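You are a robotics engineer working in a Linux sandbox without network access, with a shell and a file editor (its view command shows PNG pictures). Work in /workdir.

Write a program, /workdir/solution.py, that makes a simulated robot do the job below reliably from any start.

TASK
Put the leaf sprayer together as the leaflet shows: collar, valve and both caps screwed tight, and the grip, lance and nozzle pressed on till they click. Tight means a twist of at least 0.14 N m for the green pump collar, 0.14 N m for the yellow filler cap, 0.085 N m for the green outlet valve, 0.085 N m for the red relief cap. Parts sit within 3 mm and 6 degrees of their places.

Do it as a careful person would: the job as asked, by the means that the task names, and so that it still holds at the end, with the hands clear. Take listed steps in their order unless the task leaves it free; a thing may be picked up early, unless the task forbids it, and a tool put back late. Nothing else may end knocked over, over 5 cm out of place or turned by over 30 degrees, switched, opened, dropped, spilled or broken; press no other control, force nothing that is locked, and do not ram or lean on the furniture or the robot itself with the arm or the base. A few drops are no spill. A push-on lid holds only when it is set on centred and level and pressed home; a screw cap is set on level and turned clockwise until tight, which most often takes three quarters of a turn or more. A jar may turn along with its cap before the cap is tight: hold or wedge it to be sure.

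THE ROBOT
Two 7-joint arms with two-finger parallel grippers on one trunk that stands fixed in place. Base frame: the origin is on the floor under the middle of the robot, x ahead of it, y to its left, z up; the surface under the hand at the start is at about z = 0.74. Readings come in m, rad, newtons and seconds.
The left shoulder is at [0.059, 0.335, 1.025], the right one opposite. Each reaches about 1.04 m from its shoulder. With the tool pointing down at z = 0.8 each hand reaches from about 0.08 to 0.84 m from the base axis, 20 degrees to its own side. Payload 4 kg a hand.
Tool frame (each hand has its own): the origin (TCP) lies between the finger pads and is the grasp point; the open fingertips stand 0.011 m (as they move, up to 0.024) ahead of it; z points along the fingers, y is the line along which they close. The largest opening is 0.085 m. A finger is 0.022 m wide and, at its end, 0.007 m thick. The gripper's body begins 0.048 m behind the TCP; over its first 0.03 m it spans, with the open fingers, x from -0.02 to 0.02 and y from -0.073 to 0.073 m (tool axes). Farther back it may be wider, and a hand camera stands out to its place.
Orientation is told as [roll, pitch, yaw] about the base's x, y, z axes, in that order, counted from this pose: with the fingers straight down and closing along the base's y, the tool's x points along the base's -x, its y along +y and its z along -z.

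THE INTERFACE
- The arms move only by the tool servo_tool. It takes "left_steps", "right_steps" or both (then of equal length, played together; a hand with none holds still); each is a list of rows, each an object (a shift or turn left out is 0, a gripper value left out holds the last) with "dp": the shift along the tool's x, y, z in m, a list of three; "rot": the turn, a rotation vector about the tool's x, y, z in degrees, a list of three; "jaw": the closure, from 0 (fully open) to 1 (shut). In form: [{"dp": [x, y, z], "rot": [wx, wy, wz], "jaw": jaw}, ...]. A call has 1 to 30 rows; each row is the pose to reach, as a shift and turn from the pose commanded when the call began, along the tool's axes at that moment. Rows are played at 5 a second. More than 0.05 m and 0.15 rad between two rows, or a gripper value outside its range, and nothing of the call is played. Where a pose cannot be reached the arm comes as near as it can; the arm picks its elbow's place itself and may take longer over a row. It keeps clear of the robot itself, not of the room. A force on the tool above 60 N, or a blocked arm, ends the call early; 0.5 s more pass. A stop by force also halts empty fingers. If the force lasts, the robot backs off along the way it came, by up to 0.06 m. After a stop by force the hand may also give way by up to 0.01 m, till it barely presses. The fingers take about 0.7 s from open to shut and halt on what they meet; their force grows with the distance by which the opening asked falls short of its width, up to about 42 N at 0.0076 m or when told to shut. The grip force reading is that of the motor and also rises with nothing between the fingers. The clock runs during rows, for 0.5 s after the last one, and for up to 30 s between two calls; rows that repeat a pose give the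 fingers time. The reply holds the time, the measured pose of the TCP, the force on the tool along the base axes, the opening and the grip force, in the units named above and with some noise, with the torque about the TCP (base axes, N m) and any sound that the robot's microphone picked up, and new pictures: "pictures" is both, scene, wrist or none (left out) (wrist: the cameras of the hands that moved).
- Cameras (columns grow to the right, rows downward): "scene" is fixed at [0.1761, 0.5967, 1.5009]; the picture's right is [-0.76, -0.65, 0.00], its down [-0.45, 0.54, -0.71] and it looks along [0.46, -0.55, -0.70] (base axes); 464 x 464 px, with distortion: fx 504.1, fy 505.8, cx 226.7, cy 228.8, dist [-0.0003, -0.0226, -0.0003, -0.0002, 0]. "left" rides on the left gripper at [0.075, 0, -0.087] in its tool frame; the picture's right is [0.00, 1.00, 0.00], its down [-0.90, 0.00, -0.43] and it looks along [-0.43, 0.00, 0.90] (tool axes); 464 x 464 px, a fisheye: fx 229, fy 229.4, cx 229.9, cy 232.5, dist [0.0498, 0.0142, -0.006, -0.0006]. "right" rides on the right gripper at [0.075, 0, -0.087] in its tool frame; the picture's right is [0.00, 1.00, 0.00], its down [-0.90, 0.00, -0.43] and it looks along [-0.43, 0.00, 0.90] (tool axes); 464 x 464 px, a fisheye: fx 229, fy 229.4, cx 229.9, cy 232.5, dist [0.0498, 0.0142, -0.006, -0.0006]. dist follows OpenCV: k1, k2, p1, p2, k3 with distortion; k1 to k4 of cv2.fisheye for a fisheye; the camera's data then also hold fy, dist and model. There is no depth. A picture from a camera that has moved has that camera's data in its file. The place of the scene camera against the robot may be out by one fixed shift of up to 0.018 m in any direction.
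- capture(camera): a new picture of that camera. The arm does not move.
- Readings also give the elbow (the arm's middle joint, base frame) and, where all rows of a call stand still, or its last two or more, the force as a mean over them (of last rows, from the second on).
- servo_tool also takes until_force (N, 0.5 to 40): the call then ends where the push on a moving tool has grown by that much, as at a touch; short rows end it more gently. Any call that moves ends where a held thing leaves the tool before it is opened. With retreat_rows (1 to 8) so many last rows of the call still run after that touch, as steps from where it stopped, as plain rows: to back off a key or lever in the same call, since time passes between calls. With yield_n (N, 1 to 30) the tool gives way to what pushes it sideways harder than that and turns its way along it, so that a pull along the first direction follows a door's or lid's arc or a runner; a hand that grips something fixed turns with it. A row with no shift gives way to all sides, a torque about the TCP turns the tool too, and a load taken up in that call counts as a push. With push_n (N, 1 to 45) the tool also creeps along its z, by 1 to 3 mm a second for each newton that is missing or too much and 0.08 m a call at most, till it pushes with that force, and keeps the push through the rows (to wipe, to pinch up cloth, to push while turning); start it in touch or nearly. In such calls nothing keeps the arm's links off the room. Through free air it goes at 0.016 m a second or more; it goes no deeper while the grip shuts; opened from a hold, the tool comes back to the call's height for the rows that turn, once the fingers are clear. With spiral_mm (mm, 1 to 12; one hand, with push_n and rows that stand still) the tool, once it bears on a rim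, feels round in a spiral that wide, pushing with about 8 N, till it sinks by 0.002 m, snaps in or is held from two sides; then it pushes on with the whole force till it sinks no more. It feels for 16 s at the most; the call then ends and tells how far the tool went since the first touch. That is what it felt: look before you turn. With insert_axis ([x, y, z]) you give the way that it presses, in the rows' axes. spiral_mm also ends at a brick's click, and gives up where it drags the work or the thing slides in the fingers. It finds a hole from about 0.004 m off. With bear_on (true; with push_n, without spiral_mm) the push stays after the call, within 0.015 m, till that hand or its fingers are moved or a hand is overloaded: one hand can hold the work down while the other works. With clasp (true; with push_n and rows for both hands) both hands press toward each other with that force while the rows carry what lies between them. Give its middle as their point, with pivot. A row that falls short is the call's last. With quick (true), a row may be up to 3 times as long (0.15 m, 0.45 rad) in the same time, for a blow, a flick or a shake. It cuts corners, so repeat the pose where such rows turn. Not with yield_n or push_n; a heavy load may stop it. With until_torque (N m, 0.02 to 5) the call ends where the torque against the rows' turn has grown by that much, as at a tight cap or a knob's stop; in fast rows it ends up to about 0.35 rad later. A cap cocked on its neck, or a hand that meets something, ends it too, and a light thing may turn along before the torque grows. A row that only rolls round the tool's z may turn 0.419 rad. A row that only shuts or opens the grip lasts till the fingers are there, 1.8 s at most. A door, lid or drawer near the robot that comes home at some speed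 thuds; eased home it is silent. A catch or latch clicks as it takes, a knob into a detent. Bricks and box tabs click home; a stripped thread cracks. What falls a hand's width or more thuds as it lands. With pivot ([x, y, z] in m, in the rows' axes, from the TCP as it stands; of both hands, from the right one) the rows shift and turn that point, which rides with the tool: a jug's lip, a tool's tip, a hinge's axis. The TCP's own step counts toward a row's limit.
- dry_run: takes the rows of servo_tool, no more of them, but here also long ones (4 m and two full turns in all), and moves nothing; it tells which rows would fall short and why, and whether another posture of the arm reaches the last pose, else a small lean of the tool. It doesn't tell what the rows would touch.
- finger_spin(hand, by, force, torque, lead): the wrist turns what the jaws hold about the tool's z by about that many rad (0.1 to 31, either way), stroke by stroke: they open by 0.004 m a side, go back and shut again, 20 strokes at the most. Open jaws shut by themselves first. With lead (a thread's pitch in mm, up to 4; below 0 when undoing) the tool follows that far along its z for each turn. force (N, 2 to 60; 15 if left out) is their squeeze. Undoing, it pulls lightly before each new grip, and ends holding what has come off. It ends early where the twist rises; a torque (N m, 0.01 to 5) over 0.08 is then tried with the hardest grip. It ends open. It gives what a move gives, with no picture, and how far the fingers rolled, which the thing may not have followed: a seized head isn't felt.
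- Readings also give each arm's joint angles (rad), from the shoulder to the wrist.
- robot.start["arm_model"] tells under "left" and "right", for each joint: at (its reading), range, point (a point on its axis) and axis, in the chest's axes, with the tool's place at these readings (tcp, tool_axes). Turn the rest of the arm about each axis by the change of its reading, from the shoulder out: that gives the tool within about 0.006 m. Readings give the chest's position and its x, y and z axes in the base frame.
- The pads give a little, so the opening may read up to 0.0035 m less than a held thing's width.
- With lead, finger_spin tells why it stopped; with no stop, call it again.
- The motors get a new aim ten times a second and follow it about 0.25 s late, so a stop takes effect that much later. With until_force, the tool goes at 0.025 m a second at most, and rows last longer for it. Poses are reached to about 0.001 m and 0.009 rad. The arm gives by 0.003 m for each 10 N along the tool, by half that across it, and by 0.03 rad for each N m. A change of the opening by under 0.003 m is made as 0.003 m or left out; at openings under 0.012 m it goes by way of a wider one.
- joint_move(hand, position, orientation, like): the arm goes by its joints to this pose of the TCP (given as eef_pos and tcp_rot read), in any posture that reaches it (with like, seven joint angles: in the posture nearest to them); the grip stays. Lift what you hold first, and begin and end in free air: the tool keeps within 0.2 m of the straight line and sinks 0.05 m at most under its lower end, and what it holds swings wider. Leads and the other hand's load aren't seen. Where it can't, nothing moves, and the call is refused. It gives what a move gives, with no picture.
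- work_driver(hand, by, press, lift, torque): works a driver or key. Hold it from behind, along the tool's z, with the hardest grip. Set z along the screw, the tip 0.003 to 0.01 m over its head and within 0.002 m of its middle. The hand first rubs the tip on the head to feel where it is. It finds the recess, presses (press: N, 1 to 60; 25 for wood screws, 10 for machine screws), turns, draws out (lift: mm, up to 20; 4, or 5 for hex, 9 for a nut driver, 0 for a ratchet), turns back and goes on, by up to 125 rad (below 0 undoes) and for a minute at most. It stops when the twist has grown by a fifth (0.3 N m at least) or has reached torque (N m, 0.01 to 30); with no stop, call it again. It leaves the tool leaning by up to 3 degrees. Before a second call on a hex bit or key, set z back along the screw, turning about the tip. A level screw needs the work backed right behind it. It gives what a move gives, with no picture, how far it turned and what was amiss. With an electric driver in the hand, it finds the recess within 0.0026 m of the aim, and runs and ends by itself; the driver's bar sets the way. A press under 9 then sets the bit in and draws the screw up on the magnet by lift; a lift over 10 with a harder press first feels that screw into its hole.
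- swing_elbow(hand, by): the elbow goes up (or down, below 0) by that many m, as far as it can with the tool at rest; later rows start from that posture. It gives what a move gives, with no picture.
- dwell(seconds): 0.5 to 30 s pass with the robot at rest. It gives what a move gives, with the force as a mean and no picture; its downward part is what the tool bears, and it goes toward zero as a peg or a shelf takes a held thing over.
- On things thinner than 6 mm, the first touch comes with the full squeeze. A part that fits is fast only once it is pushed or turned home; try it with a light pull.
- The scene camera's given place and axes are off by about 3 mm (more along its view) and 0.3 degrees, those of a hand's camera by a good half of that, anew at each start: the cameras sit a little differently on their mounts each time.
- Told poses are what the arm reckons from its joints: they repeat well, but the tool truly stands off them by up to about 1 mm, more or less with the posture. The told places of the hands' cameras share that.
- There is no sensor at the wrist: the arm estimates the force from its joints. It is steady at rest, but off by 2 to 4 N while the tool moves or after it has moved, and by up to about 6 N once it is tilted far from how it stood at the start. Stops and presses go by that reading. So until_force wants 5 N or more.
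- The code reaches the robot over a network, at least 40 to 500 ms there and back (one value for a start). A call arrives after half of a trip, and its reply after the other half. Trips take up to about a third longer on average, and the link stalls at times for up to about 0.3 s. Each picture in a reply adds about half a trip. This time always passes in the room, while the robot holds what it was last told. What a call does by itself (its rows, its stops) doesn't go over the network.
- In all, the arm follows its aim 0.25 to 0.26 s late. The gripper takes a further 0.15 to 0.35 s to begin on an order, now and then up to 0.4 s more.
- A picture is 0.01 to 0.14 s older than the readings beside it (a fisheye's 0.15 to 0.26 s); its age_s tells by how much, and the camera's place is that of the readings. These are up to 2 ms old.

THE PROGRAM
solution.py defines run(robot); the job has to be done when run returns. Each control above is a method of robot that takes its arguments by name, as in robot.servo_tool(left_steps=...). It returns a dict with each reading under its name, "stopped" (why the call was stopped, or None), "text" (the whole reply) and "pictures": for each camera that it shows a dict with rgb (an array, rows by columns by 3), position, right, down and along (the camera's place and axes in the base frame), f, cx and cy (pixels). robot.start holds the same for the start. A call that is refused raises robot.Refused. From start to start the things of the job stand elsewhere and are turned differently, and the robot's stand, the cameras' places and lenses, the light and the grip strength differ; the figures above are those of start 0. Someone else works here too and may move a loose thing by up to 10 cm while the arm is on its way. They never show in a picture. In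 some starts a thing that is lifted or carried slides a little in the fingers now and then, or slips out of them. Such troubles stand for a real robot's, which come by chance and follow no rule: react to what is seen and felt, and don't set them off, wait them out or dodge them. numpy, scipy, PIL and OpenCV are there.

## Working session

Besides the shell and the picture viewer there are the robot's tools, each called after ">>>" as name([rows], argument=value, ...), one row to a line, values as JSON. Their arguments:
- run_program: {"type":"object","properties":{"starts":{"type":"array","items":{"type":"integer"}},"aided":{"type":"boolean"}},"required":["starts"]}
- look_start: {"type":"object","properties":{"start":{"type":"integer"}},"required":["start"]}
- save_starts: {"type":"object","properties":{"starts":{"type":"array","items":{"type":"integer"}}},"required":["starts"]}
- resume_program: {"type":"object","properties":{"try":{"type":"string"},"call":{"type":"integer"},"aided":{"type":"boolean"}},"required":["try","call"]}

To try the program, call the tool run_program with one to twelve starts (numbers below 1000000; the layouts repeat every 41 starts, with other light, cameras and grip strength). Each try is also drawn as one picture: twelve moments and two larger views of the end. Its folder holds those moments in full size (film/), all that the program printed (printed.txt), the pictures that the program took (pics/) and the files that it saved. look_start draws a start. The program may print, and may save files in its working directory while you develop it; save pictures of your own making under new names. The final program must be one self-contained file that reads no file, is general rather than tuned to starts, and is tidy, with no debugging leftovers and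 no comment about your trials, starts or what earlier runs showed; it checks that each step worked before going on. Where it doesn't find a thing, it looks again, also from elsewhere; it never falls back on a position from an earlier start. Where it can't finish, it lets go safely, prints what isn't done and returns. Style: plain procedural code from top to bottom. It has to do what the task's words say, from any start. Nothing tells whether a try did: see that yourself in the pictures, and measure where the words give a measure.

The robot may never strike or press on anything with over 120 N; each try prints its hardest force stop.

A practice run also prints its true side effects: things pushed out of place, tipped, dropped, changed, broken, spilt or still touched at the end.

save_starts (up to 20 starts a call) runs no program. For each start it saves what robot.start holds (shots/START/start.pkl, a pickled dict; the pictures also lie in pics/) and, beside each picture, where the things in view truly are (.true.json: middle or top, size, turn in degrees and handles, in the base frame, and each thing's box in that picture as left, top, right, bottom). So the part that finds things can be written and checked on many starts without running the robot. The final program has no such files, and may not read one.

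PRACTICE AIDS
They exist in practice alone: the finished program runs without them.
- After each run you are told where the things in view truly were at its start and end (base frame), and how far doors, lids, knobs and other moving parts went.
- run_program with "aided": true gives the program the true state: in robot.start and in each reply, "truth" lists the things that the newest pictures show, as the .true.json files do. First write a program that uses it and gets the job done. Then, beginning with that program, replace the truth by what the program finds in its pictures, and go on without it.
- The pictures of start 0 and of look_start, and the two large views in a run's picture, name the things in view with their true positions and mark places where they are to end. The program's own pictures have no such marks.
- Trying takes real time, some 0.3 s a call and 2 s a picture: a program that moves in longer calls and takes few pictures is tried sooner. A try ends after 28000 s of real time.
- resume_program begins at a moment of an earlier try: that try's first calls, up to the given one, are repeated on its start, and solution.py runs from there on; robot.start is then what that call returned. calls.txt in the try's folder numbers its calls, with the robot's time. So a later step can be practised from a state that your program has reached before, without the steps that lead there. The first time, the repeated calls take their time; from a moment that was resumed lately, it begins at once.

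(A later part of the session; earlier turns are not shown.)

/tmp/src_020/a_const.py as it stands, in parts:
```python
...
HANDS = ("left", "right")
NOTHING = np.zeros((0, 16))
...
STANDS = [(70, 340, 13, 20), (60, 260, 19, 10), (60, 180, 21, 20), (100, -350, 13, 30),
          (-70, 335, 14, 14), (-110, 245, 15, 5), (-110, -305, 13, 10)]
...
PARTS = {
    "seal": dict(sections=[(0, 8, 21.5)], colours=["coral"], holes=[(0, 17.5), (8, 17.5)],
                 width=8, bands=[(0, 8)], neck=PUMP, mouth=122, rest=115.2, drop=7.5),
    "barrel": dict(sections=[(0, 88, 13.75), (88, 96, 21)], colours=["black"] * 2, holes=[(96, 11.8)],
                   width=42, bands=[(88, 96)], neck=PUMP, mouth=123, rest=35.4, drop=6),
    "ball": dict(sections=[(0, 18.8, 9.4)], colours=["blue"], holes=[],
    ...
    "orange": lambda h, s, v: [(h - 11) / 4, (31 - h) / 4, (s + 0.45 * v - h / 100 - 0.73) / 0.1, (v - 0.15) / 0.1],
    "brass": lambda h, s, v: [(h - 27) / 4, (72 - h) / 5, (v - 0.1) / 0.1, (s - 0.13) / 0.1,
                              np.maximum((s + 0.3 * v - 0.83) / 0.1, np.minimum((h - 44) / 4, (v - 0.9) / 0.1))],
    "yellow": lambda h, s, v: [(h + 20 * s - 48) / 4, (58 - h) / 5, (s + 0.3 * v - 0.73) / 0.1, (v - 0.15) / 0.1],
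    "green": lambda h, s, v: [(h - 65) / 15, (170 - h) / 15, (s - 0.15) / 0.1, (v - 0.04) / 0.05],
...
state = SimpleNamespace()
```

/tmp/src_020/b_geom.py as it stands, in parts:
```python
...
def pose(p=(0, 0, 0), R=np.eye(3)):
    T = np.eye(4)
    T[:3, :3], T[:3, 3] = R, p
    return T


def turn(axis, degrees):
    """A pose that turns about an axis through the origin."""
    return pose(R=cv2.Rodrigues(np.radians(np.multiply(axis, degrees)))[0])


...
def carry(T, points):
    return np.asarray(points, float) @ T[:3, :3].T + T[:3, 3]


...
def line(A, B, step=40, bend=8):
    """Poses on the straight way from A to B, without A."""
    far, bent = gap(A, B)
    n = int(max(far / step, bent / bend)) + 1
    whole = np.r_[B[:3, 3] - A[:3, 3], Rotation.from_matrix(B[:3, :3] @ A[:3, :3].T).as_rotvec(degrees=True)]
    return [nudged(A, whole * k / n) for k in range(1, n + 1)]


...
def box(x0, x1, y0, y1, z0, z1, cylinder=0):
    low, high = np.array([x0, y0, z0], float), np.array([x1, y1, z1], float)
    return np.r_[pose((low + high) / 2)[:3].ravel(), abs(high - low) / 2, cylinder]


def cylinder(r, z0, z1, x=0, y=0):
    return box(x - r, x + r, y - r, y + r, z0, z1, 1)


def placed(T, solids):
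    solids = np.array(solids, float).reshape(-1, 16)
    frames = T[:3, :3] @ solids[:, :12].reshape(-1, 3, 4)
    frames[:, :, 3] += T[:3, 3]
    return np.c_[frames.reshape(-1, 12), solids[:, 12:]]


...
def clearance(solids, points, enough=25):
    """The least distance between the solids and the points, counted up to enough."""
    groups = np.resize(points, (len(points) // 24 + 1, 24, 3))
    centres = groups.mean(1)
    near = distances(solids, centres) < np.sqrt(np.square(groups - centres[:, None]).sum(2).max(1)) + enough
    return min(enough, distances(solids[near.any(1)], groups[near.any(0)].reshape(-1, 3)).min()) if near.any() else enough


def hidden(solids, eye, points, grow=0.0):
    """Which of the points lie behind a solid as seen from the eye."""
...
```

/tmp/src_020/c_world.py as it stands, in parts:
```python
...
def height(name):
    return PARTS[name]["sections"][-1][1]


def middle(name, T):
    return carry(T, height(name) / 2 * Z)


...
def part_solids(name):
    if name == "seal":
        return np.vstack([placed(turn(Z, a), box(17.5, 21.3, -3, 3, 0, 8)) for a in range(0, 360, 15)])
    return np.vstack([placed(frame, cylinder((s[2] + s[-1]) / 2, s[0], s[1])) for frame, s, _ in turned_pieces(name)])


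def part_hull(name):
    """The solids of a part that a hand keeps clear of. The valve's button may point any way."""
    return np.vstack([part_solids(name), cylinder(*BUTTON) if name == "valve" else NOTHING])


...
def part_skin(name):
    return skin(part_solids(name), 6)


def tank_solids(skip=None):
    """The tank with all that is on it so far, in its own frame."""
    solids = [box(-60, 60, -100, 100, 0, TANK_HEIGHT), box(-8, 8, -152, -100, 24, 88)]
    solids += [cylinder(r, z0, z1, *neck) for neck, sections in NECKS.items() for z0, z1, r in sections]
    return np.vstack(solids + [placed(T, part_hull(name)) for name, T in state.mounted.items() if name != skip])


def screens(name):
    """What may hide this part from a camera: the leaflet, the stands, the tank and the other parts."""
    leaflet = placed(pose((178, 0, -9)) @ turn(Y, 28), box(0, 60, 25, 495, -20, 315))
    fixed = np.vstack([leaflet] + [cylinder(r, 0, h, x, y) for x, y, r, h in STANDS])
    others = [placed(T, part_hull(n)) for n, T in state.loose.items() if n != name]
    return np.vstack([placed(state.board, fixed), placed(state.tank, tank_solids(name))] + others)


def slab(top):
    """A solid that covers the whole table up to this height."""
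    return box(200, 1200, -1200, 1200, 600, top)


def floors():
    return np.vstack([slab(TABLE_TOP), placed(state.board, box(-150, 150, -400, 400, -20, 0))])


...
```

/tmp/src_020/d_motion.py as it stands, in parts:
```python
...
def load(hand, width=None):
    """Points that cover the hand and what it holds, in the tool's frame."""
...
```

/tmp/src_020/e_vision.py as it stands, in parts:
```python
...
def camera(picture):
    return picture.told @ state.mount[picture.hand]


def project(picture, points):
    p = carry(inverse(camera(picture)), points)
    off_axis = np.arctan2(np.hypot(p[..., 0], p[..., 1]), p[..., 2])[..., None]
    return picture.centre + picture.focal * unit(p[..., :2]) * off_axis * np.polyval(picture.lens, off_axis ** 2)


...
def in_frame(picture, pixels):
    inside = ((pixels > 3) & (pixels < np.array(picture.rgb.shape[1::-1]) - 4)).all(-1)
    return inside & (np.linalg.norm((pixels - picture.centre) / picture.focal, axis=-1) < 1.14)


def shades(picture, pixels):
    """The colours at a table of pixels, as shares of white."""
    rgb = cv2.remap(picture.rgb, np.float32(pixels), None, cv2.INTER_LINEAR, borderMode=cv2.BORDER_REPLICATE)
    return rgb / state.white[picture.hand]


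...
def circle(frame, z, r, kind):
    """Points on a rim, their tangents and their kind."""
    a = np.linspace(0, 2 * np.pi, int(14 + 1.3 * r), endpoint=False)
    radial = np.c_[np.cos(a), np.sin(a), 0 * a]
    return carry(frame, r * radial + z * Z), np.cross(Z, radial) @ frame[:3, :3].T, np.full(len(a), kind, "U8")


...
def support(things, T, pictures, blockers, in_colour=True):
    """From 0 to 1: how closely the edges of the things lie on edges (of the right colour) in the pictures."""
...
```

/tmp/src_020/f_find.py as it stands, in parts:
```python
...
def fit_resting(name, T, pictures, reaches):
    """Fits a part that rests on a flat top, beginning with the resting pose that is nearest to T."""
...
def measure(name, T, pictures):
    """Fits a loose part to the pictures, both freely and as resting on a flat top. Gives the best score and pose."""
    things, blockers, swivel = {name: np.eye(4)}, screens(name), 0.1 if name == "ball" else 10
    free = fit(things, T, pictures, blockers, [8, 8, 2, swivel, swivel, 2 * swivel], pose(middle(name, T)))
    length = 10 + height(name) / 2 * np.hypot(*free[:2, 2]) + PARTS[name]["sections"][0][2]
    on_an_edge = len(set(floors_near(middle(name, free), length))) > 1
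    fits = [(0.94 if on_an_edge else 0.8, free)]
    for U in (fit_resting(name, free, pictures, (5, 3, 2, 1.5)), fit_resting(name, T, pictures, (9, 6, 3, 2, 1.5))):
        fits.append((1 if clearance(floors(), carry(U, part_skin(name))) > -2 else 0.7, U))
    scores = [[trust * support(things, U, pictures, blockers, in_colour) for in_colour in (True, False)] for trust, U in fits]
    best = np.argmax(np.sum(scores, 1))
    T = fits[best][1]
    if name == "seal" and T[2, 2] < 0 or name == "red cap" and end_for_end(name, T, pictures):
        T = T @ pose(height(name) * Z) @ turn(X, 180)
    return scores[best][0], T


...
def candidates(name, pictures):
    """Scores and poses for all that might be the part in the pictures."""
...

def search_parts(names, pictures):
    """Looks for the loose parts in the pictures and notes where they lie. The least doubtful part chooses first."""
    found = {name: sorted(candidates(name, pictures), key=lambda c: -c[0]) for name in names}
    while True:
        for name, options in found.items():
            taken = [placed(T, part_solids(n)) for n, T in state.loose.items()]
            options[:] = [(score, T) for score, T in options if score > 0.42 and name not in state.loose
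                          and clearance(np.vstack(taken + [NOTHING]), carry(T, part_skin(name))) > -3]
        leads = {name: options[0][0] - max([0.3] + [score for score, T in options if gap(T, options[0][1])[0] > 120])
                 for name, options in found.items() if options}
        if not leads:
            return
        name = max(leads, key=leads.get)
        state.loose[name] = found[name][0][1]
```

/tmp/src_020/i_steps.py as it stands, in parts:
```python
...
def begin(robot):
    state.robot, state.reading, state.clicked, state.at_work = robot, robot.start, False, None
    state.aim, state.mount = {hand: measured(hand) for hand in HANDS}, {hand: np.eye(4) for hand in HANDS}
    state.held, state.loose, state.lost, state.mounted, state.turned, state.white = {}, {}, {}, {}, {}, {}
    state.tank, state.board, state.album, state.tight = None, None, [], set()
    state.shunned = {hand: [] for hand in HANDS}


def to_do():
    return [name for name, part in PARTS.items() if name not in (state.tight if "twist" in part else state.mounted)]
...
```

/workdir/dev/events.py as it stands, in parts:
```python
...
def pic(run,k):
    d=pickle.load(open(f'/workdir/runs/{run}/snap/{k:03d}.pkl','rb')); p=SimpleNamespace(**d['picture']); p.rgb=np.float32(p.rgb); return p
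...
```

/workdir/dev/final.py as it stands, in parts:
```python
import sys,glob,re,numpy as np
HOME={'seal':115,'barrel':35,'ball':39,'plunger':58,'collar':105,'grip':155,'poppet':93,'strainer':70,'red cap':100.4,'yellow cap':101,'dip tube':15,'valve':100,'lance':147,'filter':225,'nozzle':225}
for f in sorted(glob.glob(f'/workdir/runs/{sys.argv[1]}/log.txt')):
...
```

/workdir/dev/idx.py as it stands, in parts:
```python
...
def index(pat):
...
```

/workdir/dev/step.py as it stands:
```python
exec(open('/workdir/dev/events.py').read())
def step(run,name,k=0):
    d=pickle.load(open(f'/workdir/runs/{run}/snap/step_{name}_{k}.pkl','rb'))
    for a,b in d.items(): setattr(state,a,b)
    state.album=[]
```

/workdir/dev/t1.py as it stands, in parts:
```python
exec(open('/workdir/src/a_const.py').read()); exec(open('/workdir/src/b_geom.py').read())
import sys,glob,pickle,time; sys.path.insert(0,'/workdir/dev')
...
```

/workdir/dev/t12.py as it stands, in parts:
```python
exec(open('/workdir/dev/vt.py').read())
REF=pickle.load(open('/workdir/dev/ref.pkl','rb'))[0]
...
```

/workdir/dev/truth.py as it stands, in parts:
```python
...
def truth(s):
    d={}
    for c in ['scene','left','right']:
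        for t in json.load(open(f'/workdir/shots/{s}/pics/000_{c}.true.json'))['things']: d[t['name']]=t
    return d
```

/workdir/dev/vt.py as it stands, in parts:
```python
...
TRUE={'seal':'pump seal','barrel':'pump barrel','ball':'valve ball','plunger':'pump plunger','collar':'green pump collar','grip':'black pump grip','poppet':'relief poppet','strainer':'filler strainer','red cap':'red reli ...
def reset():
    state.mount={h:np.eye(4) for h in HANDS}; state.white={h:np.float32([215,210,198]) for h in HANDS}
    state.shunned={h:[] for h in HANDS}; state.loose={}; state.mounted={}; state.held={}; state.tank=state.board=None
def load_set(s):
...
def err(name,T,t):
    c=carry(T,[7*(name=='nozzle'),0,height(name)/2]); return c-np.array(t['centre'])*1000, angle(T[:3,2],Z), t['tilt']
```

View /tmp/m.png

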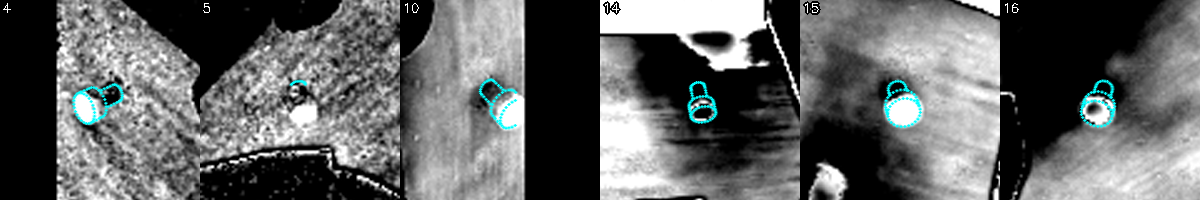

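```bash
cd /workdir; grep -c case /tmp/x/mc_lay.txt /tmp/x/mc_drop.txt; grep -B2 "NONE\|BOLD\|ODD\|HIT" /tmp/x/mc_lay.txt | grep -v "put tog" | cut -c1-200; grep Trouble /tmp/x/mc_lay.txt | sort | uniq -c;  grep -o "'\(NONE\|GAVEUP\|FAIL\)[^']*'" /tmp/x/mc_drop.txt | grep -v "no hand can" | cut -c1-90; cat > /tmp/x/brass.py <<'EOF'
exec(open('/workdir/dev/step.py').read())
rng=np.random.default_rng(0); out={k:[] for k in('brass','table','board','stand','orange','yellow')}
for d in sorted(glob.glob('/workdir/runs/0[12][90]_*/snap/step_seal_0.pkl')):
    run=d.split('/')[3]; step(run,'seal'); loose=dict(state.loose)
    if run=='020_start15': loose['poppet']=pose((394,88,740))
    state.loose=loose
    for k in range(3,17):
        p=pic(run,k); eye=camera(p)[:3,3]
        def take(kind,pts,B):
            px=project(p,pts); ok=in_frame(p,px)&~hidden(np.vstack([p.hands,B]),eye,pts,2.5)&(np.linalg.norm(pts-eye,axis=1)<380)
            if ok.any(): out[kind].append(cv2.cvtColor(np.float32(shades(p,px[ok][None])),cv2.COLOR_RGB2HSV)[0])
        def core(S,n):
            f=S[0]; 
            return np.vstack([carry(s[:12].reshape(3,4),np.c_[rng.uniform(-.45,.45,(n,2))*s[12],rng.uniform(-.8,.8,n)*s[14]]) for s in S])
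        for n,kind in(('poppet','brass'),('lance','brass'),('nozzle','orange'),('yellow cap','yellow')):
            if n in loose:
                S=placed(loose[n],part_solids(n)); take(kind,core(S[1:] if n=='lance' else S[:2],12 if n=='poppet' else 4),screens(n))
        B=screens(None)
        take('table',carry(state.board,np.c_[rng.uniform(-330,-160,40),rng.uniform(-380,450,40),np.full(40,-8.)]),B)
        take('board',carry(state.board,np.c_[rng.uniform(-145,145,40),rng.uniform(-390,390,40),np.zeros(40)]),B)
        S=placed(state.board,[cylinder(r,0,h,x,y) for x,y,r,h in STANDS]); take('stand',core(S,4),np.vstack([placed(T,part_solids(n)) for n,T in loose.items()]+[placed(state.tank,tank_solids())]))
out={k:np.vstack(v) for k,v in out.items()}; pickle.dump(out,open('/tmp/x/px.pkl','wb'))
im=np.full((520,1560,3),255,np.uint8)
col={'table':(200,120,0),'board':(0,170,0),'stand':(0,0,0),'orange':(255,0,255),'yellow':(200,200,0),'brass':(0,0,255)}
for j,(lo,hi) in enumerate(((0,.45),(.45,.8),(.8,9))):
    for k,c in col.items():
        v=out[k]; v=v[(v[:,2]>=lo)&(v[:,2]<hi)]; v=v[rng.permutation(len(v))[:1500]]
        for h,s,_ in v:
            if h<75: cv2.circle(im,(int(j*520+h*6.8),int(510-s*500)),1,c,-1)
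    for h in range(0,75,10): cv2.putText(im,str(h),(int(j*520+h*6.8),515),0,.4,(0,0,0)); cv2.line(im,(int(j*520+h*6.8),0),(int(j*520+h*6.8),500),(200,200,200))
    for s in np.arange(0,1,.1): cv2.line(im,(j*520,int(510-s*500)),(j*520+500,int(510-s*500)),(200,200,200)); cv2.putText(im,'%.1f'%s,(j*520,int(510-s*500)),0,.4,(0,0,0))
cv2.imwrite('/tmp/m.png',im)
EOF
python /tmp/x/brass.py
```

```text
/tmp/x/mc_lay.txt:74
/tmp/x/mc_drop.txt:17
== case 28
  tank [660.  -49.5] cpu 124 jm 0 ['BOLD grip']
--
== case 44
  tank [660.  -49.5] cpu 143 jm 0 ['BOLD grip', 'grip HIT -4.6', 'stage nozzle']
'NONE nozzle at [  27. -131.   12.] tilt 90'
'GAVEUP nozzle'
'NONE dip tube at [  53. -134.    7.] tilt 87'
'GAVEUP dip tube'
'NONE lance at [95. 81.  9.] tilt 91'
'GAVEUP lance'
'NONE filter at [ -36. -155.    8.] tilt 90'
'GAVEUP filter'
'NONE filter at [ 83. -50.  10.] tilt 180'
'GAVEUP filter'
'NONE poppet at [ -4. -14. 104.] tilt 90'
'GAVEUP poppet'
'FAIL strainer: no free way for the left hand'
'FAIL strainer: no free way for the left hand'
'FAIL strainer: no free way for the left hand'
'GAVEUP strainer'
'NONE nozzle at [ -16. -122.   12.] tilt 90'
'GAVEUP nozzle'
'NONE red cap at [  7.  -6. 110.] tilt 90'
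'GAVEUP red cap'
'NONE valve at [ 92. -28.  14.] tilt 95'
'GAVEUP valve'
'NONE nozzle at [-34.  26. 112.] tilt 0'
'GAVEUP nozzle'
'NONE nozzle at [  26. -123.   17.] tilt 180'
'GAVEUP nozzle'
```

View /tmp/m.png

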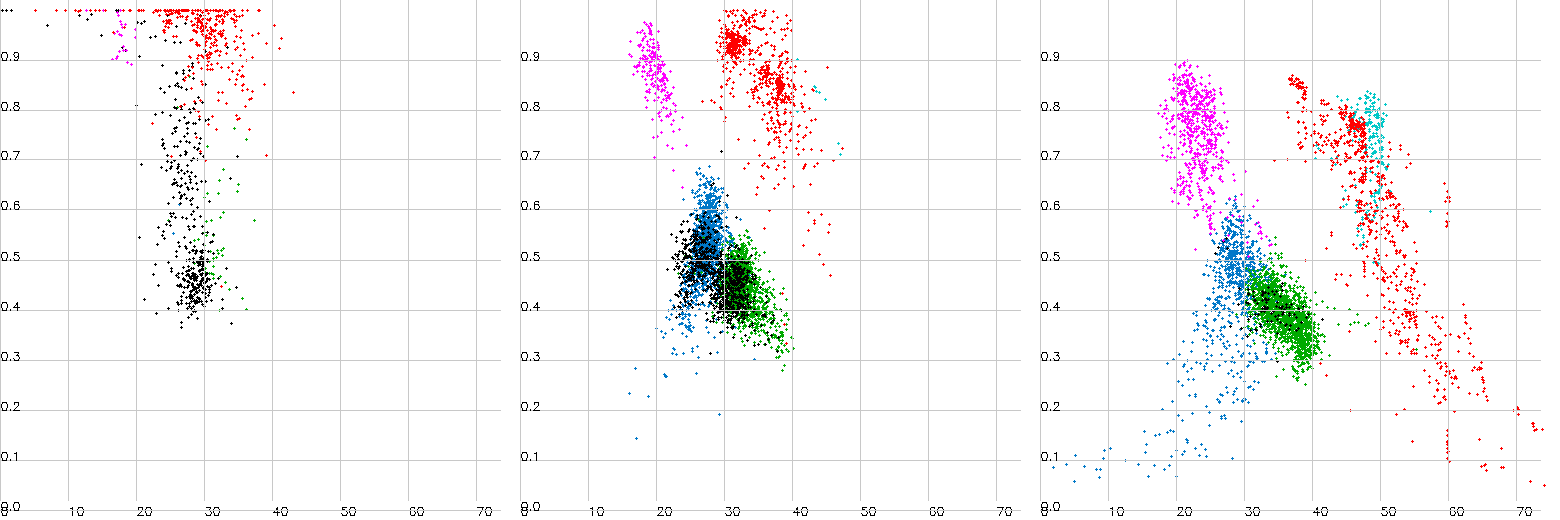

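```bash
cd /workdir; cat > dev/ed.py <<'EOF'
def sub(f,a,b,n=1):
    f='/workdir/'+f; s=open(f).read(); assert s.count(a)>=1,(f,a); assert n==0 or s.count(a)==n,(f,a,s.count(a)); open(f,'w').write(s.replace(a,b))
def between(f,a,b,new):
    f='/workdir/'+f; s=open(f).read(); i=s.index(a); j=s.index(b,i) if b else len(s); open(f,'w').write(s[:i]+new+s[j:])
EOF
python - <<'EOF'
exec(open('/workdir/dev/ed.py').read())
between('src/a_const.py','    "brass": lambda','    "yellow": lambda','''    "brass": lambda h, s, v: [(h + 35 * s - 56) / 4, (h - 15 - 15 * np.minimum(v, 1)) / 4, (72 - h) / 5,
                              (s - 0.13) / 0.1, (v - 0.1) / 0.1],
''')
sub('src/c_world.py','''def screens(name):''','''def stands():
    return placed(state.board, [cylinder(r, 0, h, x, y) for x, y, r, h in STANDS])


def screens(name):''')
between('src/c_world.py','    leaflet = placed(','def slab','''    leaflet = placed(state.board @ pose((178, 0, -9)) @ turn(Y, 28), box(0, 60, 25, 495, -20, 315))
    others = [placed(T, part_hull(n)) for n, T in state.loose.items() if n != name]
    return np.vstack([leaflet, stands(), placed(state.tank, tank_solids(name))] + others)


''')
between('src/f_find.py','    fits = [(0.94 if on_an_edge','    if name == "seal" and T[2, 2] < 0 or','''    fits = [free, fit_resting(name, free, pictures, (5, 3, 2, 1.5)), fit_resting(name, T, pictures, (9, 6, 3, 2, 1.5))]
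    solid = np.vstack([floors(), placed(state.tank, tank_solids()[:1]), stands() if height(name) < 80 else NOTHING])
    scores = np.array([[support(things, U, pictures, blockers, in_colour) for in_colour in (True, False)] for U in fits])
    scores[0] *= 0.94 if on_an_edge else 0.8
    scores[[clearance(solid, carry(U, part_skin(name))) < -2.5 for U in fits]] *= 0.7
    best = scores.sum(1).argmax()
    T = fits[best]
''')
sub('src/f_find.py','''    found = {name: sorted(candidates(name, pictures), key=lambda c: -c[0]) for name in names}
''','''    found = {name: sorted(((score - doubt(name, T), T) for score, T in candidates(name, pictures)), key=lambda c: -c[0])
             for name in names}
''')
sub('src/f_find.py','''def search_parts(''','''def doubt(name, T):
    """Each time that a part could not be taken at a place counts against its being there."""
    return 0.12 * sum(np.linalg.norm(place - middle(name, T)) < 15 for place in state.misses[name])


def search_parts(''')
sub('src/i_steps.py','''    state.shunned = {hand: [] for hand in HANDS}


def to_do''','''    state.shunned, state.misses = {hand: [] for hand in HANDS}, {name: [] for name in PARTS}


def to_do''')
sub('dev/vt.py','state.shunned={h:[] for h in HANDS};','state.shunned={h:[] for h in HANDS}; state.misses={n:[] for n in PARTS};')
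EOF
echo "reset()" >> dev/vt.py
cat > dev/e_all.py <<'EOF'
"""e_all.py pattern [patch]: the whole survey search on logged pictures against the truth."""
exec(open('/workdir/dev/step.py').read())
if len(sys.argv)>2: exec(open(sys.argv[2]).read())
for d in sorted(glob.glob('/workdir/runs/%s/snap/step_seal_0.pkl'%sys.argv[1])):
    run=d.split('/')[3]; step(run,'seal'); ks=[int(k) for k in re.findall(r'picture (\d+)',open(f'/workdir/runs/{run}/log.txt').read().split('MOUNT')[0])][2:]
    P=[pic(run,k) for k in ks]; truth={}
    for k in [1,2]+ks: truth.update(pickle.load(open(f'/workdir/runs/{run}/snap/{k:03d}.pkl','rb'))['truth'])
    state.loose={}; state.misses={n:[] for n in PARTS}; t=time.time(); search_parts(list(PARTS),P); out=[]
    for n in PARTS:
        if n not in state.loose: out.append('MISSING '+n)
        elif TRUE[n] in truth:
            e,a,b=err(n,state.loose[n],truth[TRUE[n]])
            if np.linalg.norm(e)>4.5+2*(n=='valve') or abs(a-b)>8 and n not in('ball','seal'): out.append('%s %s %.0f/%d'%(n,e.round(),a,b))
    print(run,'%.0fs'%(time.time()-t),*out,flush=True)
EOF
nohup python dev/e_all.py '019_*' > /tmp/x/all19.txt 2>&1 &
for r in 2 5; do echo "== $r"; dev/show.sh 020_start$r 'MOUNT ball' 'MOUNT collar' | grep -v "#.*ve l\|plan_move" | grep "MOUNT\|lower\|look_\|TROUBLE\|feel_for\|HEARD\|STOP\|search" | cut -c1-170 | head -42; done
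```

```text
== 2
 131.2 === MOUNT ball call 54
 135.1 look_closely True sup 0.90 err [0.6 -1. 0.4] tilt 0/0
 145.6 look_in_hand sup 0.34 moved [-1. 0. -1.7] [-0. -0. -0.] err [0.5 -0.3 -1. ] tilt 0/1 | before err [0. -1.2 -2.8] tilt 0/1
 148.2 lower z 130.2
 149.2 #63 l 1 p [-0.4 56.7 157.9] sl 0 yaw 150.2 F [0.4 0.4 2.2] Tz 0.17 w 26.2 HEARD thud 
 150.7 === MOUNT plunger call 65
 153.7 look_closely True sup 0.62 err [0.2 -1.3 0.1] tilt 0/0
 162.9 look_in_hand sup 0.64 moved [-0.1 0.3 -0.6] [-0.1 -0. -0. ] err [-0.7 -1.4 4.9] tilt 0/0 | before err [-0.5 -1.7 4.3] tilt 0/0
 169.1 #73 l 26 uf7 p [0.8 57.2 177.3] sl 0 yaw 150.2 F [-0.5 1.3 2.9] Tz -0.02 w 8.0 STOP row 26 FORCE
 169.1 lower z 63.4
 180.3 feel_for_hole None
 183.0 look_in_hand sup 0.57 moved [0. -0.3 -0.1] [0.2 0.2 -0. ] err [-0.4 -1.1 4.8] tilt 0/1 | before err [-0.7 -0.7 4.8] tilt 0/1
 189.1 #85 l 25 uf7 p [0.5 57.6 176.9] sl 0 yaw 150.2 F [-0.6 0.1 2.6] Tz 0.26 w 8.0 STOP row 25 FORCE
 189.1 lower z 63.1
 200.3 feel_for_hole None
 203.1 look_in_hand sup 0.56 moved [0.1 0.1 0.1] [-0. 0.2 0. ] err [-0.3 -0.9 4.7] tilt 0/1 | before err [-0. -0.8 4.7] tilt 0/1
 209.2 #97 l 25 uf7 p [0.8 57.4 177.2] sl 1 yaw 149.9 F [0.4 1.4 1.5] Tz 0.17 w 8.0 STOP row 25 FORCE
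 209.2 lower z 63.2
 220.3 feel_for_hole None
 222.0 TROUBLE in insert the plunger does not come to its seat
 228.2 #108 l 10 uf7 p [-219.2 0.8 110.5] sl 0 yaw -164.9 F [-0.1 1.6 0.6] Tz 0.29 w 8.0 STOP row 10 FORCE
 233.6 === MOUNT plunger call 112
 236.1 search_parts missing []
 238.3 look_closely True sup 0.81 err [-0.6 -0.7 0.5] tilt 0/0
 247.5 look_in_hand sup 0.82 moved [0.1 0.2 0.6] [-0.1 0.1 -0. ] err [-0.3 -0.7 0.1] tilt 0/0 | before err [-0.3 -0.4 0.6] tilt 0/0
 253.6 #122 l 25 uf7 p [-0.1 57.9 174.1] sl 0 yaw -105.0 F [0.3 0.3 3.1] Tz 0.34 w 8.0 STOP row 25 FORCE
 253.6 lower z 59.0
 273.2 look_at_rod True sup 0.40 top [8.2 50.3 166.1] err [-0. -1. -0.9] tilt 6/6
 273.2 === MOUNT collar call 130
== 5
 119.7 === MOUNT ball call 52
 123.4 look_closely True sup 0.89 err [-0.5 0.3 0.4] tilt 0/0
 133.1 look_in_hand sup 0.47 moved [-0.1 -0. -0.9] [0. -0. 0.] err [0.4 -0.8 -0.2] tilt 0/1 | before err [0.5 -0.9 -1.1] tilt 0/1
 135.3 lower z 129.7
 136.5 #61 l 1 p [-0.8 58.4 158.5] sl 4 yaw -120.3 F [-0.4 0.1 -0.2] Tz 0.01 w 27.1 HEARD thud 
 137.9 === MOUNT plunger call 63
 140.8 look_closely True sup 0.74 err [-0.7 -0.1 0.1] tilt 0/0
 149.5 look_in_hand sup 0.67 moved [0. -0.2 0.1] [0. 0.1 0. ] err [-0.4 -0. 5.5] tilt 0/0 | before err [-0.6 -0.2 5.5] tilt 0/0
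 155.5 #71 l 25 uf7 p [-0.9 58.9 177.7] sl 8 yaw -120.1 F [0.1 -0.7 0.6] Tz 0.09 w 8.0 STOP row 25 FORCE
 155.5 lower z 63.4
 166.1 feel_for_hole None
 168.7 look_in_hand sup 0.69 moved [-0. 0.1 -0.1] [-0.1 -0. -0. ] err [0. 0.2 4.7] tilt 0/1 | before err [0.2 0.4 4.6] tilt 0/1
 174.7 #83 l 25 uf7 p [-1.3 59.2 177.3] sl 8 yaw -120.7 F [-0.4 -1.1 -0.2] Tz -0.01 w 8.0 STOP row 25 FORCE
 174.7 lower z 63.1
 185.3 feel_for_hole None
 188.0 look_in_hand sup 0.71 moved [0. 0.1 0.1] [-0.1 0.1 -0. ] err [-0.4 -0.1 5.6] tilt 0/0 | before err [-0.3 0.1 5.7] tilt 0/0
 193.9 #95 l 25 uf7 p [-1.5 58.5 177. ] sl 8 yaw -120.7 F [-0.9 -0.6 0.2] Tz -0.04 w 8.0 STOP row 25 FORCE
 193.9 lower z 62.7
 204.6 feel_for_hole None
 206.2 TROUBLE in insert the plunger does not come to its seat
 212.3 #106 l 10 uf7 p [-221.8 -52.6 110.7] sl 8 yaw -104.9 F [0.9 -0.8 -1. ] Tz 0.00 w 8.0 STOP row 10 FORCE
 216.9 === MOUNT plunger call 110
 219.3 search_parts missing []
 221.5 look_closely True sup 0.84 err [-0.5 1.1 0.5] tilt 0/0
 230.8 look_in_hand sup 0.81 moved [-0.1 0.2 -0.4] [-0.1 -0.1 -0. ] err [0.3 0.3 -0.2] tilt 0/0 | before err [0.5 0.6 -0.5] tilt 0/0
 237.2 #120 l 26 uf7 p [-1.8 57.5 172.3] sl 8 yaw -90.6 F [-0.3 -0.5 1.2] Tz 0.00 w 8.0 STOP row 26 FORCE
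 237.2 lower z 58.4
 254.6 look_at_rod True sup 0.47 top [10.4 62.6 165.8] err [-0.3 0.7 -1.2] tilt 6/6
 254.6 === MOUNT collar call 128
```

```bash
cd /workdir && ls && wc -l src/*.py && cat /tmp/x/all19.txt | tail -60
```

```text
__pycache__
dev
pics
runs
shots
solution.py
src
start0
  103 src/a_const.py
  210 src/b_geom.py
   88 src/c_world.py
  271 src/d_motion.py
  223 src/e_vision.py
  196 src/f_find.py
  157 src/g_look.py
  223 src/h_plan.py
  369 src/i_steps.py
 1840 total
```

```bash
cd /workdir && cat src/i_steps.py
```

```text
# ---------------------------------------------------------------- handling the parts

def holds(hand, width):
    """Whether the fingers stand as far apart as a part of this width makes them."""
    return -4.2 < opening(hand) - width < 1.8


def let_go(hand, extra=8):
    """Opens the fingers a little and backs away."""
    state.held.pop(hand, None)
    set_jaws(hand, opening(hand) + extra)
    glide(hand, backed(state.aim[hand], 45), step=20)


def take(name, plan):
    """Measures a loose part from nearby, grips it and lifts it."""
    hand, before = plan.hand, state.loose[name]
    travel(hand, backed(before @ plan.grasp, 45), plan.width + plan.extra)
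    if not look_closely(name, photograph(hand)):
        search_round(name, middle(name, before))
        raise Trouble("the %s was not where it had been" % name)
    tool = state.loose[name] @ plan.grasp
    far, bent = gap(before @ plan.grasp, tool)
    if far > 8 or bent > 10 or crowding(tool, plan.width, plan.extra, obstacles(name), bold=True) is None:
        raise Trouble("the %s lies otherwise than it seemed" % name)
    if feel(hand, backed(tool, 36), tool) > 2.5:
        glide(hand, backed(tool, 45))
        raise Trouble("the fingers met something on their way to the %s" % name)
    set_jaws(hand, 0)
    if not holds(hand, plan.width):
        let_go(hand, max(plan.width + plan.extra - opening(hand), 8))
        raise Trouble("the fingers missed the %s" % name)
    state.held[hand], state.width = (name, inverse(plan.grasp)), plan.width
    del state.loose[name]
    glide(hand, shifted(state.aim[hand], 35 * Z), step=15)


def check_hold(hand, margin):
    """Looks how the part sits in the fingers. Gives the picture."""
    picture, name = photograph(hand), state.held[hand][0]
    if not holds(hand, state.width):
        raise Trouble("the %s has slipped" % name)
    look_in_hand(hand, picture, margin)
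    return picture


def tool_for(hand, T):
    """The tool's pose that brings the held part to T; a round part may keep its turn about its axis."""
    name, H = state.held[hand]
    return spun_like(name, T, state.aim[hand] @ H) @ inverse(H)


def bring(hand, targets, margin=0.16):
    """Carries the held part to above the best of the targets. Gives the part's pose at that, and a picture."""
    name = state.held[hand][0]
    for attempt in range(3):
        place = plan_place(hand, targets)
        if place is None:
            raise Trouble("the %s cannot be set down in this grasp" % name)
        before = state.held[hand][1]
        travel(hand, shifted(place.tool, place.target.rise * Z))
        picture = check_hold(hand, margin)
        far, bent = gap(inverse(before), inverse(state.held[hand][1]))
        if far < 2.5 and bent < 4:
            break
    return place.target.pose @ turn(Z, place.spin), picture


def set_down(hand, targets):
    """Puts the held part down at one of the targets and looks how it has come to rest."""
    name = state.held[hand][0]
    target = bring(hand, targets)[0]
    feel(hand, tool_for(hand, shifted(target, -Z)), step=2.5)
    state.loose[name] = measured(hand) @ state.held[hand][1]
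    let_go(hand)
    state.album = []
    if not look_closely(name, photograph(hand)):
        search_round(name, middle(name, state.loose[name]))


def put_away(hand):
    """Frees a hand after a mishap: what is still between its fingers is lowered onto a clear spot till it touches."""
    name = state.held[hand][0]
    try:
        place = opening(hand) > 2 and (plan_place(hand, stopovers(name, False)) or plan_place(hand, stopovers(name, True)))
        if place:
            travel(hand, shifted(place.tool, 40 * Z))
            feel(hand, shifted(place.tool, -Z))
    finally:
        state.lost[name] = middle(name, measured(hand) @ state.held[hand][1])
        let_go(hand)


def fetch(name):
    """Takes a part in a grasp that suits its place, setting it down on the way where that is needed. Gives the hand."""
    for attempt in range(3):
        if name not in state.loose and not search_round(name, state.lost.get(name, carry(state.board, -150 * X))):
            raise Trouble("the %s is not to be seen" % name)
        plan = plan_fetch(name)
        if not plan:
            state.lost[name] = middle(name, state.loose.pop(name))
            raise Trouble("no hand can take the %s" % name)
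        take(name, plan)
        if plan.targets[0].final:
            return plan.hand
        set_down(plan.hand, plan.targets)
    raise Trouble("no grasp suits the %s" % name)


# ---------------------------------------------------------------- setting the parts on

def held_height(hand):
    """The height above the tank's bottom of the held part's lower end."""
    return (inverse(state.tank) @ measured(hand) @ state.held[hand][1])[2, 3]


def way_in(name):
    """The poses through which a part goes onto its neck, in the tank's frame. The collar first meets the leaning rod."""
    part = PARTS[name]
    low = part["rest"] + (part["drop"] if name == "ball" else -6)
    if name != "collar":
        return [on_neck(name, z) for z in (part["mouth"] + 3, max(part["mouth"] - 5, low), low)]
    rod = carry(state.mounted["plunger"], height("plunger") * Z)
    aside = (rod - on_neck(name, 0)[:3, 3]) * [1, 1, 0]
    return [shifted(on_neck(name, z), share * aside)
            for z, share in ((part["mouth"] + 3, 1), (rod[2] - 24, 1), (rod[2] - 32, 1), (rod[2] - 33, 0), (low, 0))]


def lower(hand, way, offset):
    """Lowers the held part along what is left of the way till it meets something: slowly where it enters."""
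    poses, before = [], state.aim[hand]
    for T in way:
        if T[2, 3] < held_height(hand):
            tool = shifted(tool_for(hand, state.tank @ T), offset)
            poses, before = poses + line(before, tool, 2 if poses and gap(before, tool)[0] < 16 else 4.5), tool
    play(hand, poses, until_force=7)
    return held_height(hand)


def feel_for_hole(hand):
    """Bears lightly on a rim and goes round in a widening spiral. Gives the shift at which the part sank, or None."""
    touch, along = measured(hand), np.sqrt(np.arange(28) / 27)[:, None]
    spiral = 3.2 * along * (np.cos(15 * along) * X + np.sin(15 * along) * Y)
    for shifts in np.split(spiral, 7):
        play(hand, [pushing(hand, shifted(touch, by), 6) for by in shifts])
        if measured(hand)[2, 3] < touch[2, 3] - 2.5:
            return shifts[-2]
    play(hand, [touch])
    return None


def insert(hand, name):
    """Sets the held part on its neck, and feels by how deep it goes whether it is in."""
    part, state.clicked = PARTS[name], False
    lowest, highest = part["rest"] - 4.5, part["rest"] + max(part["drop"], 1) + 2
    for margin in (0.16, 0.08, 0.04):
        if not track_tank(bring(hand, neck_targets(name), margin)[1]):
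            relocate_tank([hand])
            bring(hand, neck_targets(name))
        offset = 0 * X
        for rim in range(3):
            depth = lower(hand, way_in(name), offset)
            if state.clicked or lowest < depth < highest:
                return
            shift = feel_for_hole(hand) if depth > lowest and rim < 2 else None
            if shift is None:
                break
            offset = offset + shift
        glide(hand, shifted(state.aim[hand], max(part["mouth"] + 8 - held_height(hand), 5) * Z))
    if name == "plunger" and depth < lowest:
        take_back("ball")
    raise Trouble("the %s does not come to its seat" % name)


def ease_off(hand):
    """Takes the push off a tool that bears on something."""
    way = line(state.aim[hand], measured(hand), 6)
    play(hand, way + way[-1:])


def press(hand):
    """Pushes straight down from where the tool stands, harder and harder till a click is heard."""
    for newtons in (16, 26, 36):
        if not state.clicked:
            way = line(state.aim[hand], pushing(hand, measured(hand), newtons), 3)
            play(hand, way + way[-1:] * 2)
    ease_off(hand)
    return state.clicked


def take_back(name):
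    """Notes that a part is not on its neck after all."""
    state.lost[name] = middle(name, state.tank @ state.mounted.pop(name))


def sits(name, picture):
    """Looks whether a part sits on its neck: in the picture, and then from the side where that leaves a doubt."""
    pictures = [picture if track_tank(picture) else relocate_tank()]
    top = carry(state.tank @ state.mounted[name], (height(name) - 8) * Z)
    for look in range(3):
        if look:
            pictures += view(top, 55, unlike=pictures, slope=45)
        if name == "ball" or name != "plunger" and look_at_seat(name, pictures):
            return True
    return name == "plunger" and look_at_rod(pictures[-2:])


def check_seat(name, picture):
    """A part that was felt to go in, but is not seen on its neck and is found lying about, counts as loose again."""
    if sits(name, picture):
        return
    seat = state.mounted[name]
    take_back(name)
    if search_round(name, state.lost[name]):
        raise Trouble("the %s does not sit right" % name)
    state.mounted[name] = seat


# ---------------------------------------------------------------- screwing

def wind(hand, tool, axis, degrees, newtons):
    """Bears down on the gripped cap and turns it clockwise. Gives the tool's new pose."""
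    goal = pushing(hand, tool, newtons)
    if gap(goal, state.aim[hand])[0] > 2:
        play(hand, line(state.aim[hand], goal, 5) + [goal])
    way = [shifted(swung(tool, axis, -by), -by / 360 * THREAD_LEAD * Z)
           for by in np.linspace(0, degrees, int(np.ceil(degrees / 8)) + 1)[1:]]
    if not play(hand, [pushing(hand, T, newtons) for T in way + way[-1:]]):
        raise Trouble("the hand was stopped as it turned")
    return way[-1]


def tank_follows(hand, axis, degrees):
    """By how many degrees the tank has turned along with a cap."""
    before = state.tank
    if not track_tank(photograph(hand), [swung(before, axis, -by) for by in np.arange(min(degrees, 8), degrees + 1, 8)]):
        raise Trouble("the tank is not where it was")
    return wrapped(heading(before[:3, 0]) - heading(state.tank[:3, 0]))


def stroke(name, plan, tool):
    """Grips the cap and turns it as far as the hand goes. True if it is tight then.

    The hand bears down meanwhile, so that friction holds the tank against twice the twist that is asked for.
    The cap is tight where the tank, so held, begins to turn along; that is watched for in small steps.
    """
    part, hand, axis, left = PARTS[name], plan.hand, (tool @ inverse(plan.grasp))[:3, 3], plan.span
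    set_jaws(hand, 0)
    try:
        if not holds(hand, part["width"]):
            raise Trouble("the fingers missed the %s" % name)
        while left >= 4:
            degrees = min(left, np.clip(FREE_TURN - state.turned[name], 4, 110))
            tool = wind(hand, tool, axis, degrees, 2 * part["twist"] / TANK_HOLD - TANK_WEIGHT)
            followed = tank_follows(hand, axis, degrees)
            state.turned[name] += degrees - followed
            state.mounted[name][2, 3] = max(part["rest"] - state.turned[name] / 360 * THREAD_LEAD, part["home"])
            if followed > 0.55 * degrees and left < plan.span:
                return True
            left -= degrees
        return False
    finally:
        ease_off(hand)
        set_jaws(hand, part["width"] + 9)
        settle(hand)


def screw(name):
    """Turns a cap clockwise, stroke by stroke, till it is tight."""
    plan = plan_stroke(name)
    if plan is None:
        raise Trouble("no hand can turn the %s" % name)
    hand = plan.hand

    def first_pose():
        return state.tank @ on_neck(name, state.mounted[name][2, 3]) @ turn(Z, plan.yaw) @ plan.grasp

    travel(hand, backed(first_pose(), 40), PARTS[name]["width"] + 9)
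    for count in range(1000 // plan.span + 1):
        expected = first_pose()
        if not track_tank(photograph(hand)) or gap(expected, first_pose())[0] > (3.5 if count else 8):
            raise Trouble("the tank is not where it was")
        tool = first_pose()
        if feel(hand, *[backed(tool, 32)][count:], tool) > 2.5:
            raise Trouble("the fingers met something on their way to the %s" % name)
        if stroke(name, plan, tool):
            state.tight.add(name)
            glide(hand, backed(state.aim[hand], 40))
            return
        end = state.aim[hand]
        axis, back = (end @ inverse(plan.grasp))[:3, 3], (heading(tool[:3, 1]) - heading(end[:3, 1])) % 360
        way = [swung(end, axis, by) for by in np.linspace(0, back, int(back / 8.2) + 2)[1:]]
        play(hand, way + way[-1:])
        settle(hand)
    raise Trouble("the %s does not get tight" % name)


# ---------------------------------------------------------------- the job

def is_pressed(name):
    return "home" in PARTS[name] and "twist" not in PARTS[name]


def mount(name):
    """One step of the leaflet."""
    part = PARTS[name]
    if name not in state.mounted:
        hand = fetch(name)
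        insert(hand, name)
        if is_pressed(name) and not press(hand):
            raise Trouble("the %s does not click" % name)
        state.mounted[name], state.turned[name] = on_neck(name, part["home" if is_pressed(name) else "rest"]), 0
        if name == "collar":
            state.mounted["plunger"] = on_neck("plunger", PARTS["plunger"]["rest"])
        let_go(hand)
        if not is_pressed(name):
            check_seat(name, photograph(hand))
    if "twist" in part:
        screw(name)


def recover(name):
    """After a step has gone wrong: frees the hands, and looks at the tank and at the loose part that lies under this one."""
    for hand in list(state.held):
        put_away(hand)
    picture = relocate_tank()
    below = [n for n in state.mounted if PARTS[n]["neck"] == PARTS[name]["neck"]]
    if below and "home" not in PARTS[below[-1]]:
        check_seat(below[-1], picture)


def begin(robot):
    state.robot, state.reading, state.clicked, state.at_work = robot, robot.start, False, None
    state.aim, state.mount = {hand: measured(hand) for hand in HANDS}, {hand: np.eye(4) for hand in HANDS}
    state.held, state.loose, state.lost, state.mounted, state.turned, state.white = {}, {}, {}, {}, {}, {}
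    state.tank, state.board, state.album, state.tight = None, None, [], set()
    state.shunned, state.misses = {hand: [] for hand in HANDS}, {name: [] for name in PARTS}


def to_do():
    return [name for name, part in PARTS.items() if name not in (state.tight if "twist" in part else state.mounted)]


def attempt(step, *arguments):
    """Runs a step, and tells whether it went through."""
    try:
        step(*arguments)
    except Trouble as trouble:
        print("Trouble:", trouble)
        return False
    return True


def run(robot):
    begin(robot)
    if attempt(survey) or attempt(survey):
        tries = dict.fromkeys(PARTS, 0)
        while to_do() and tries[to_do()[0]] < 7:
            name = to_do()[0]
            tries[name] += 1
            if attempt(mount, name):
                state.shunned = {hand: [] for hand in HANDS}
            else:
                attempt(recover, name)
    for hand in HANDS:
        attempt(park, hand)
    print("Not done: " + ", ".join(to_do()) if to_do() else "The sprayer is put together.")
```

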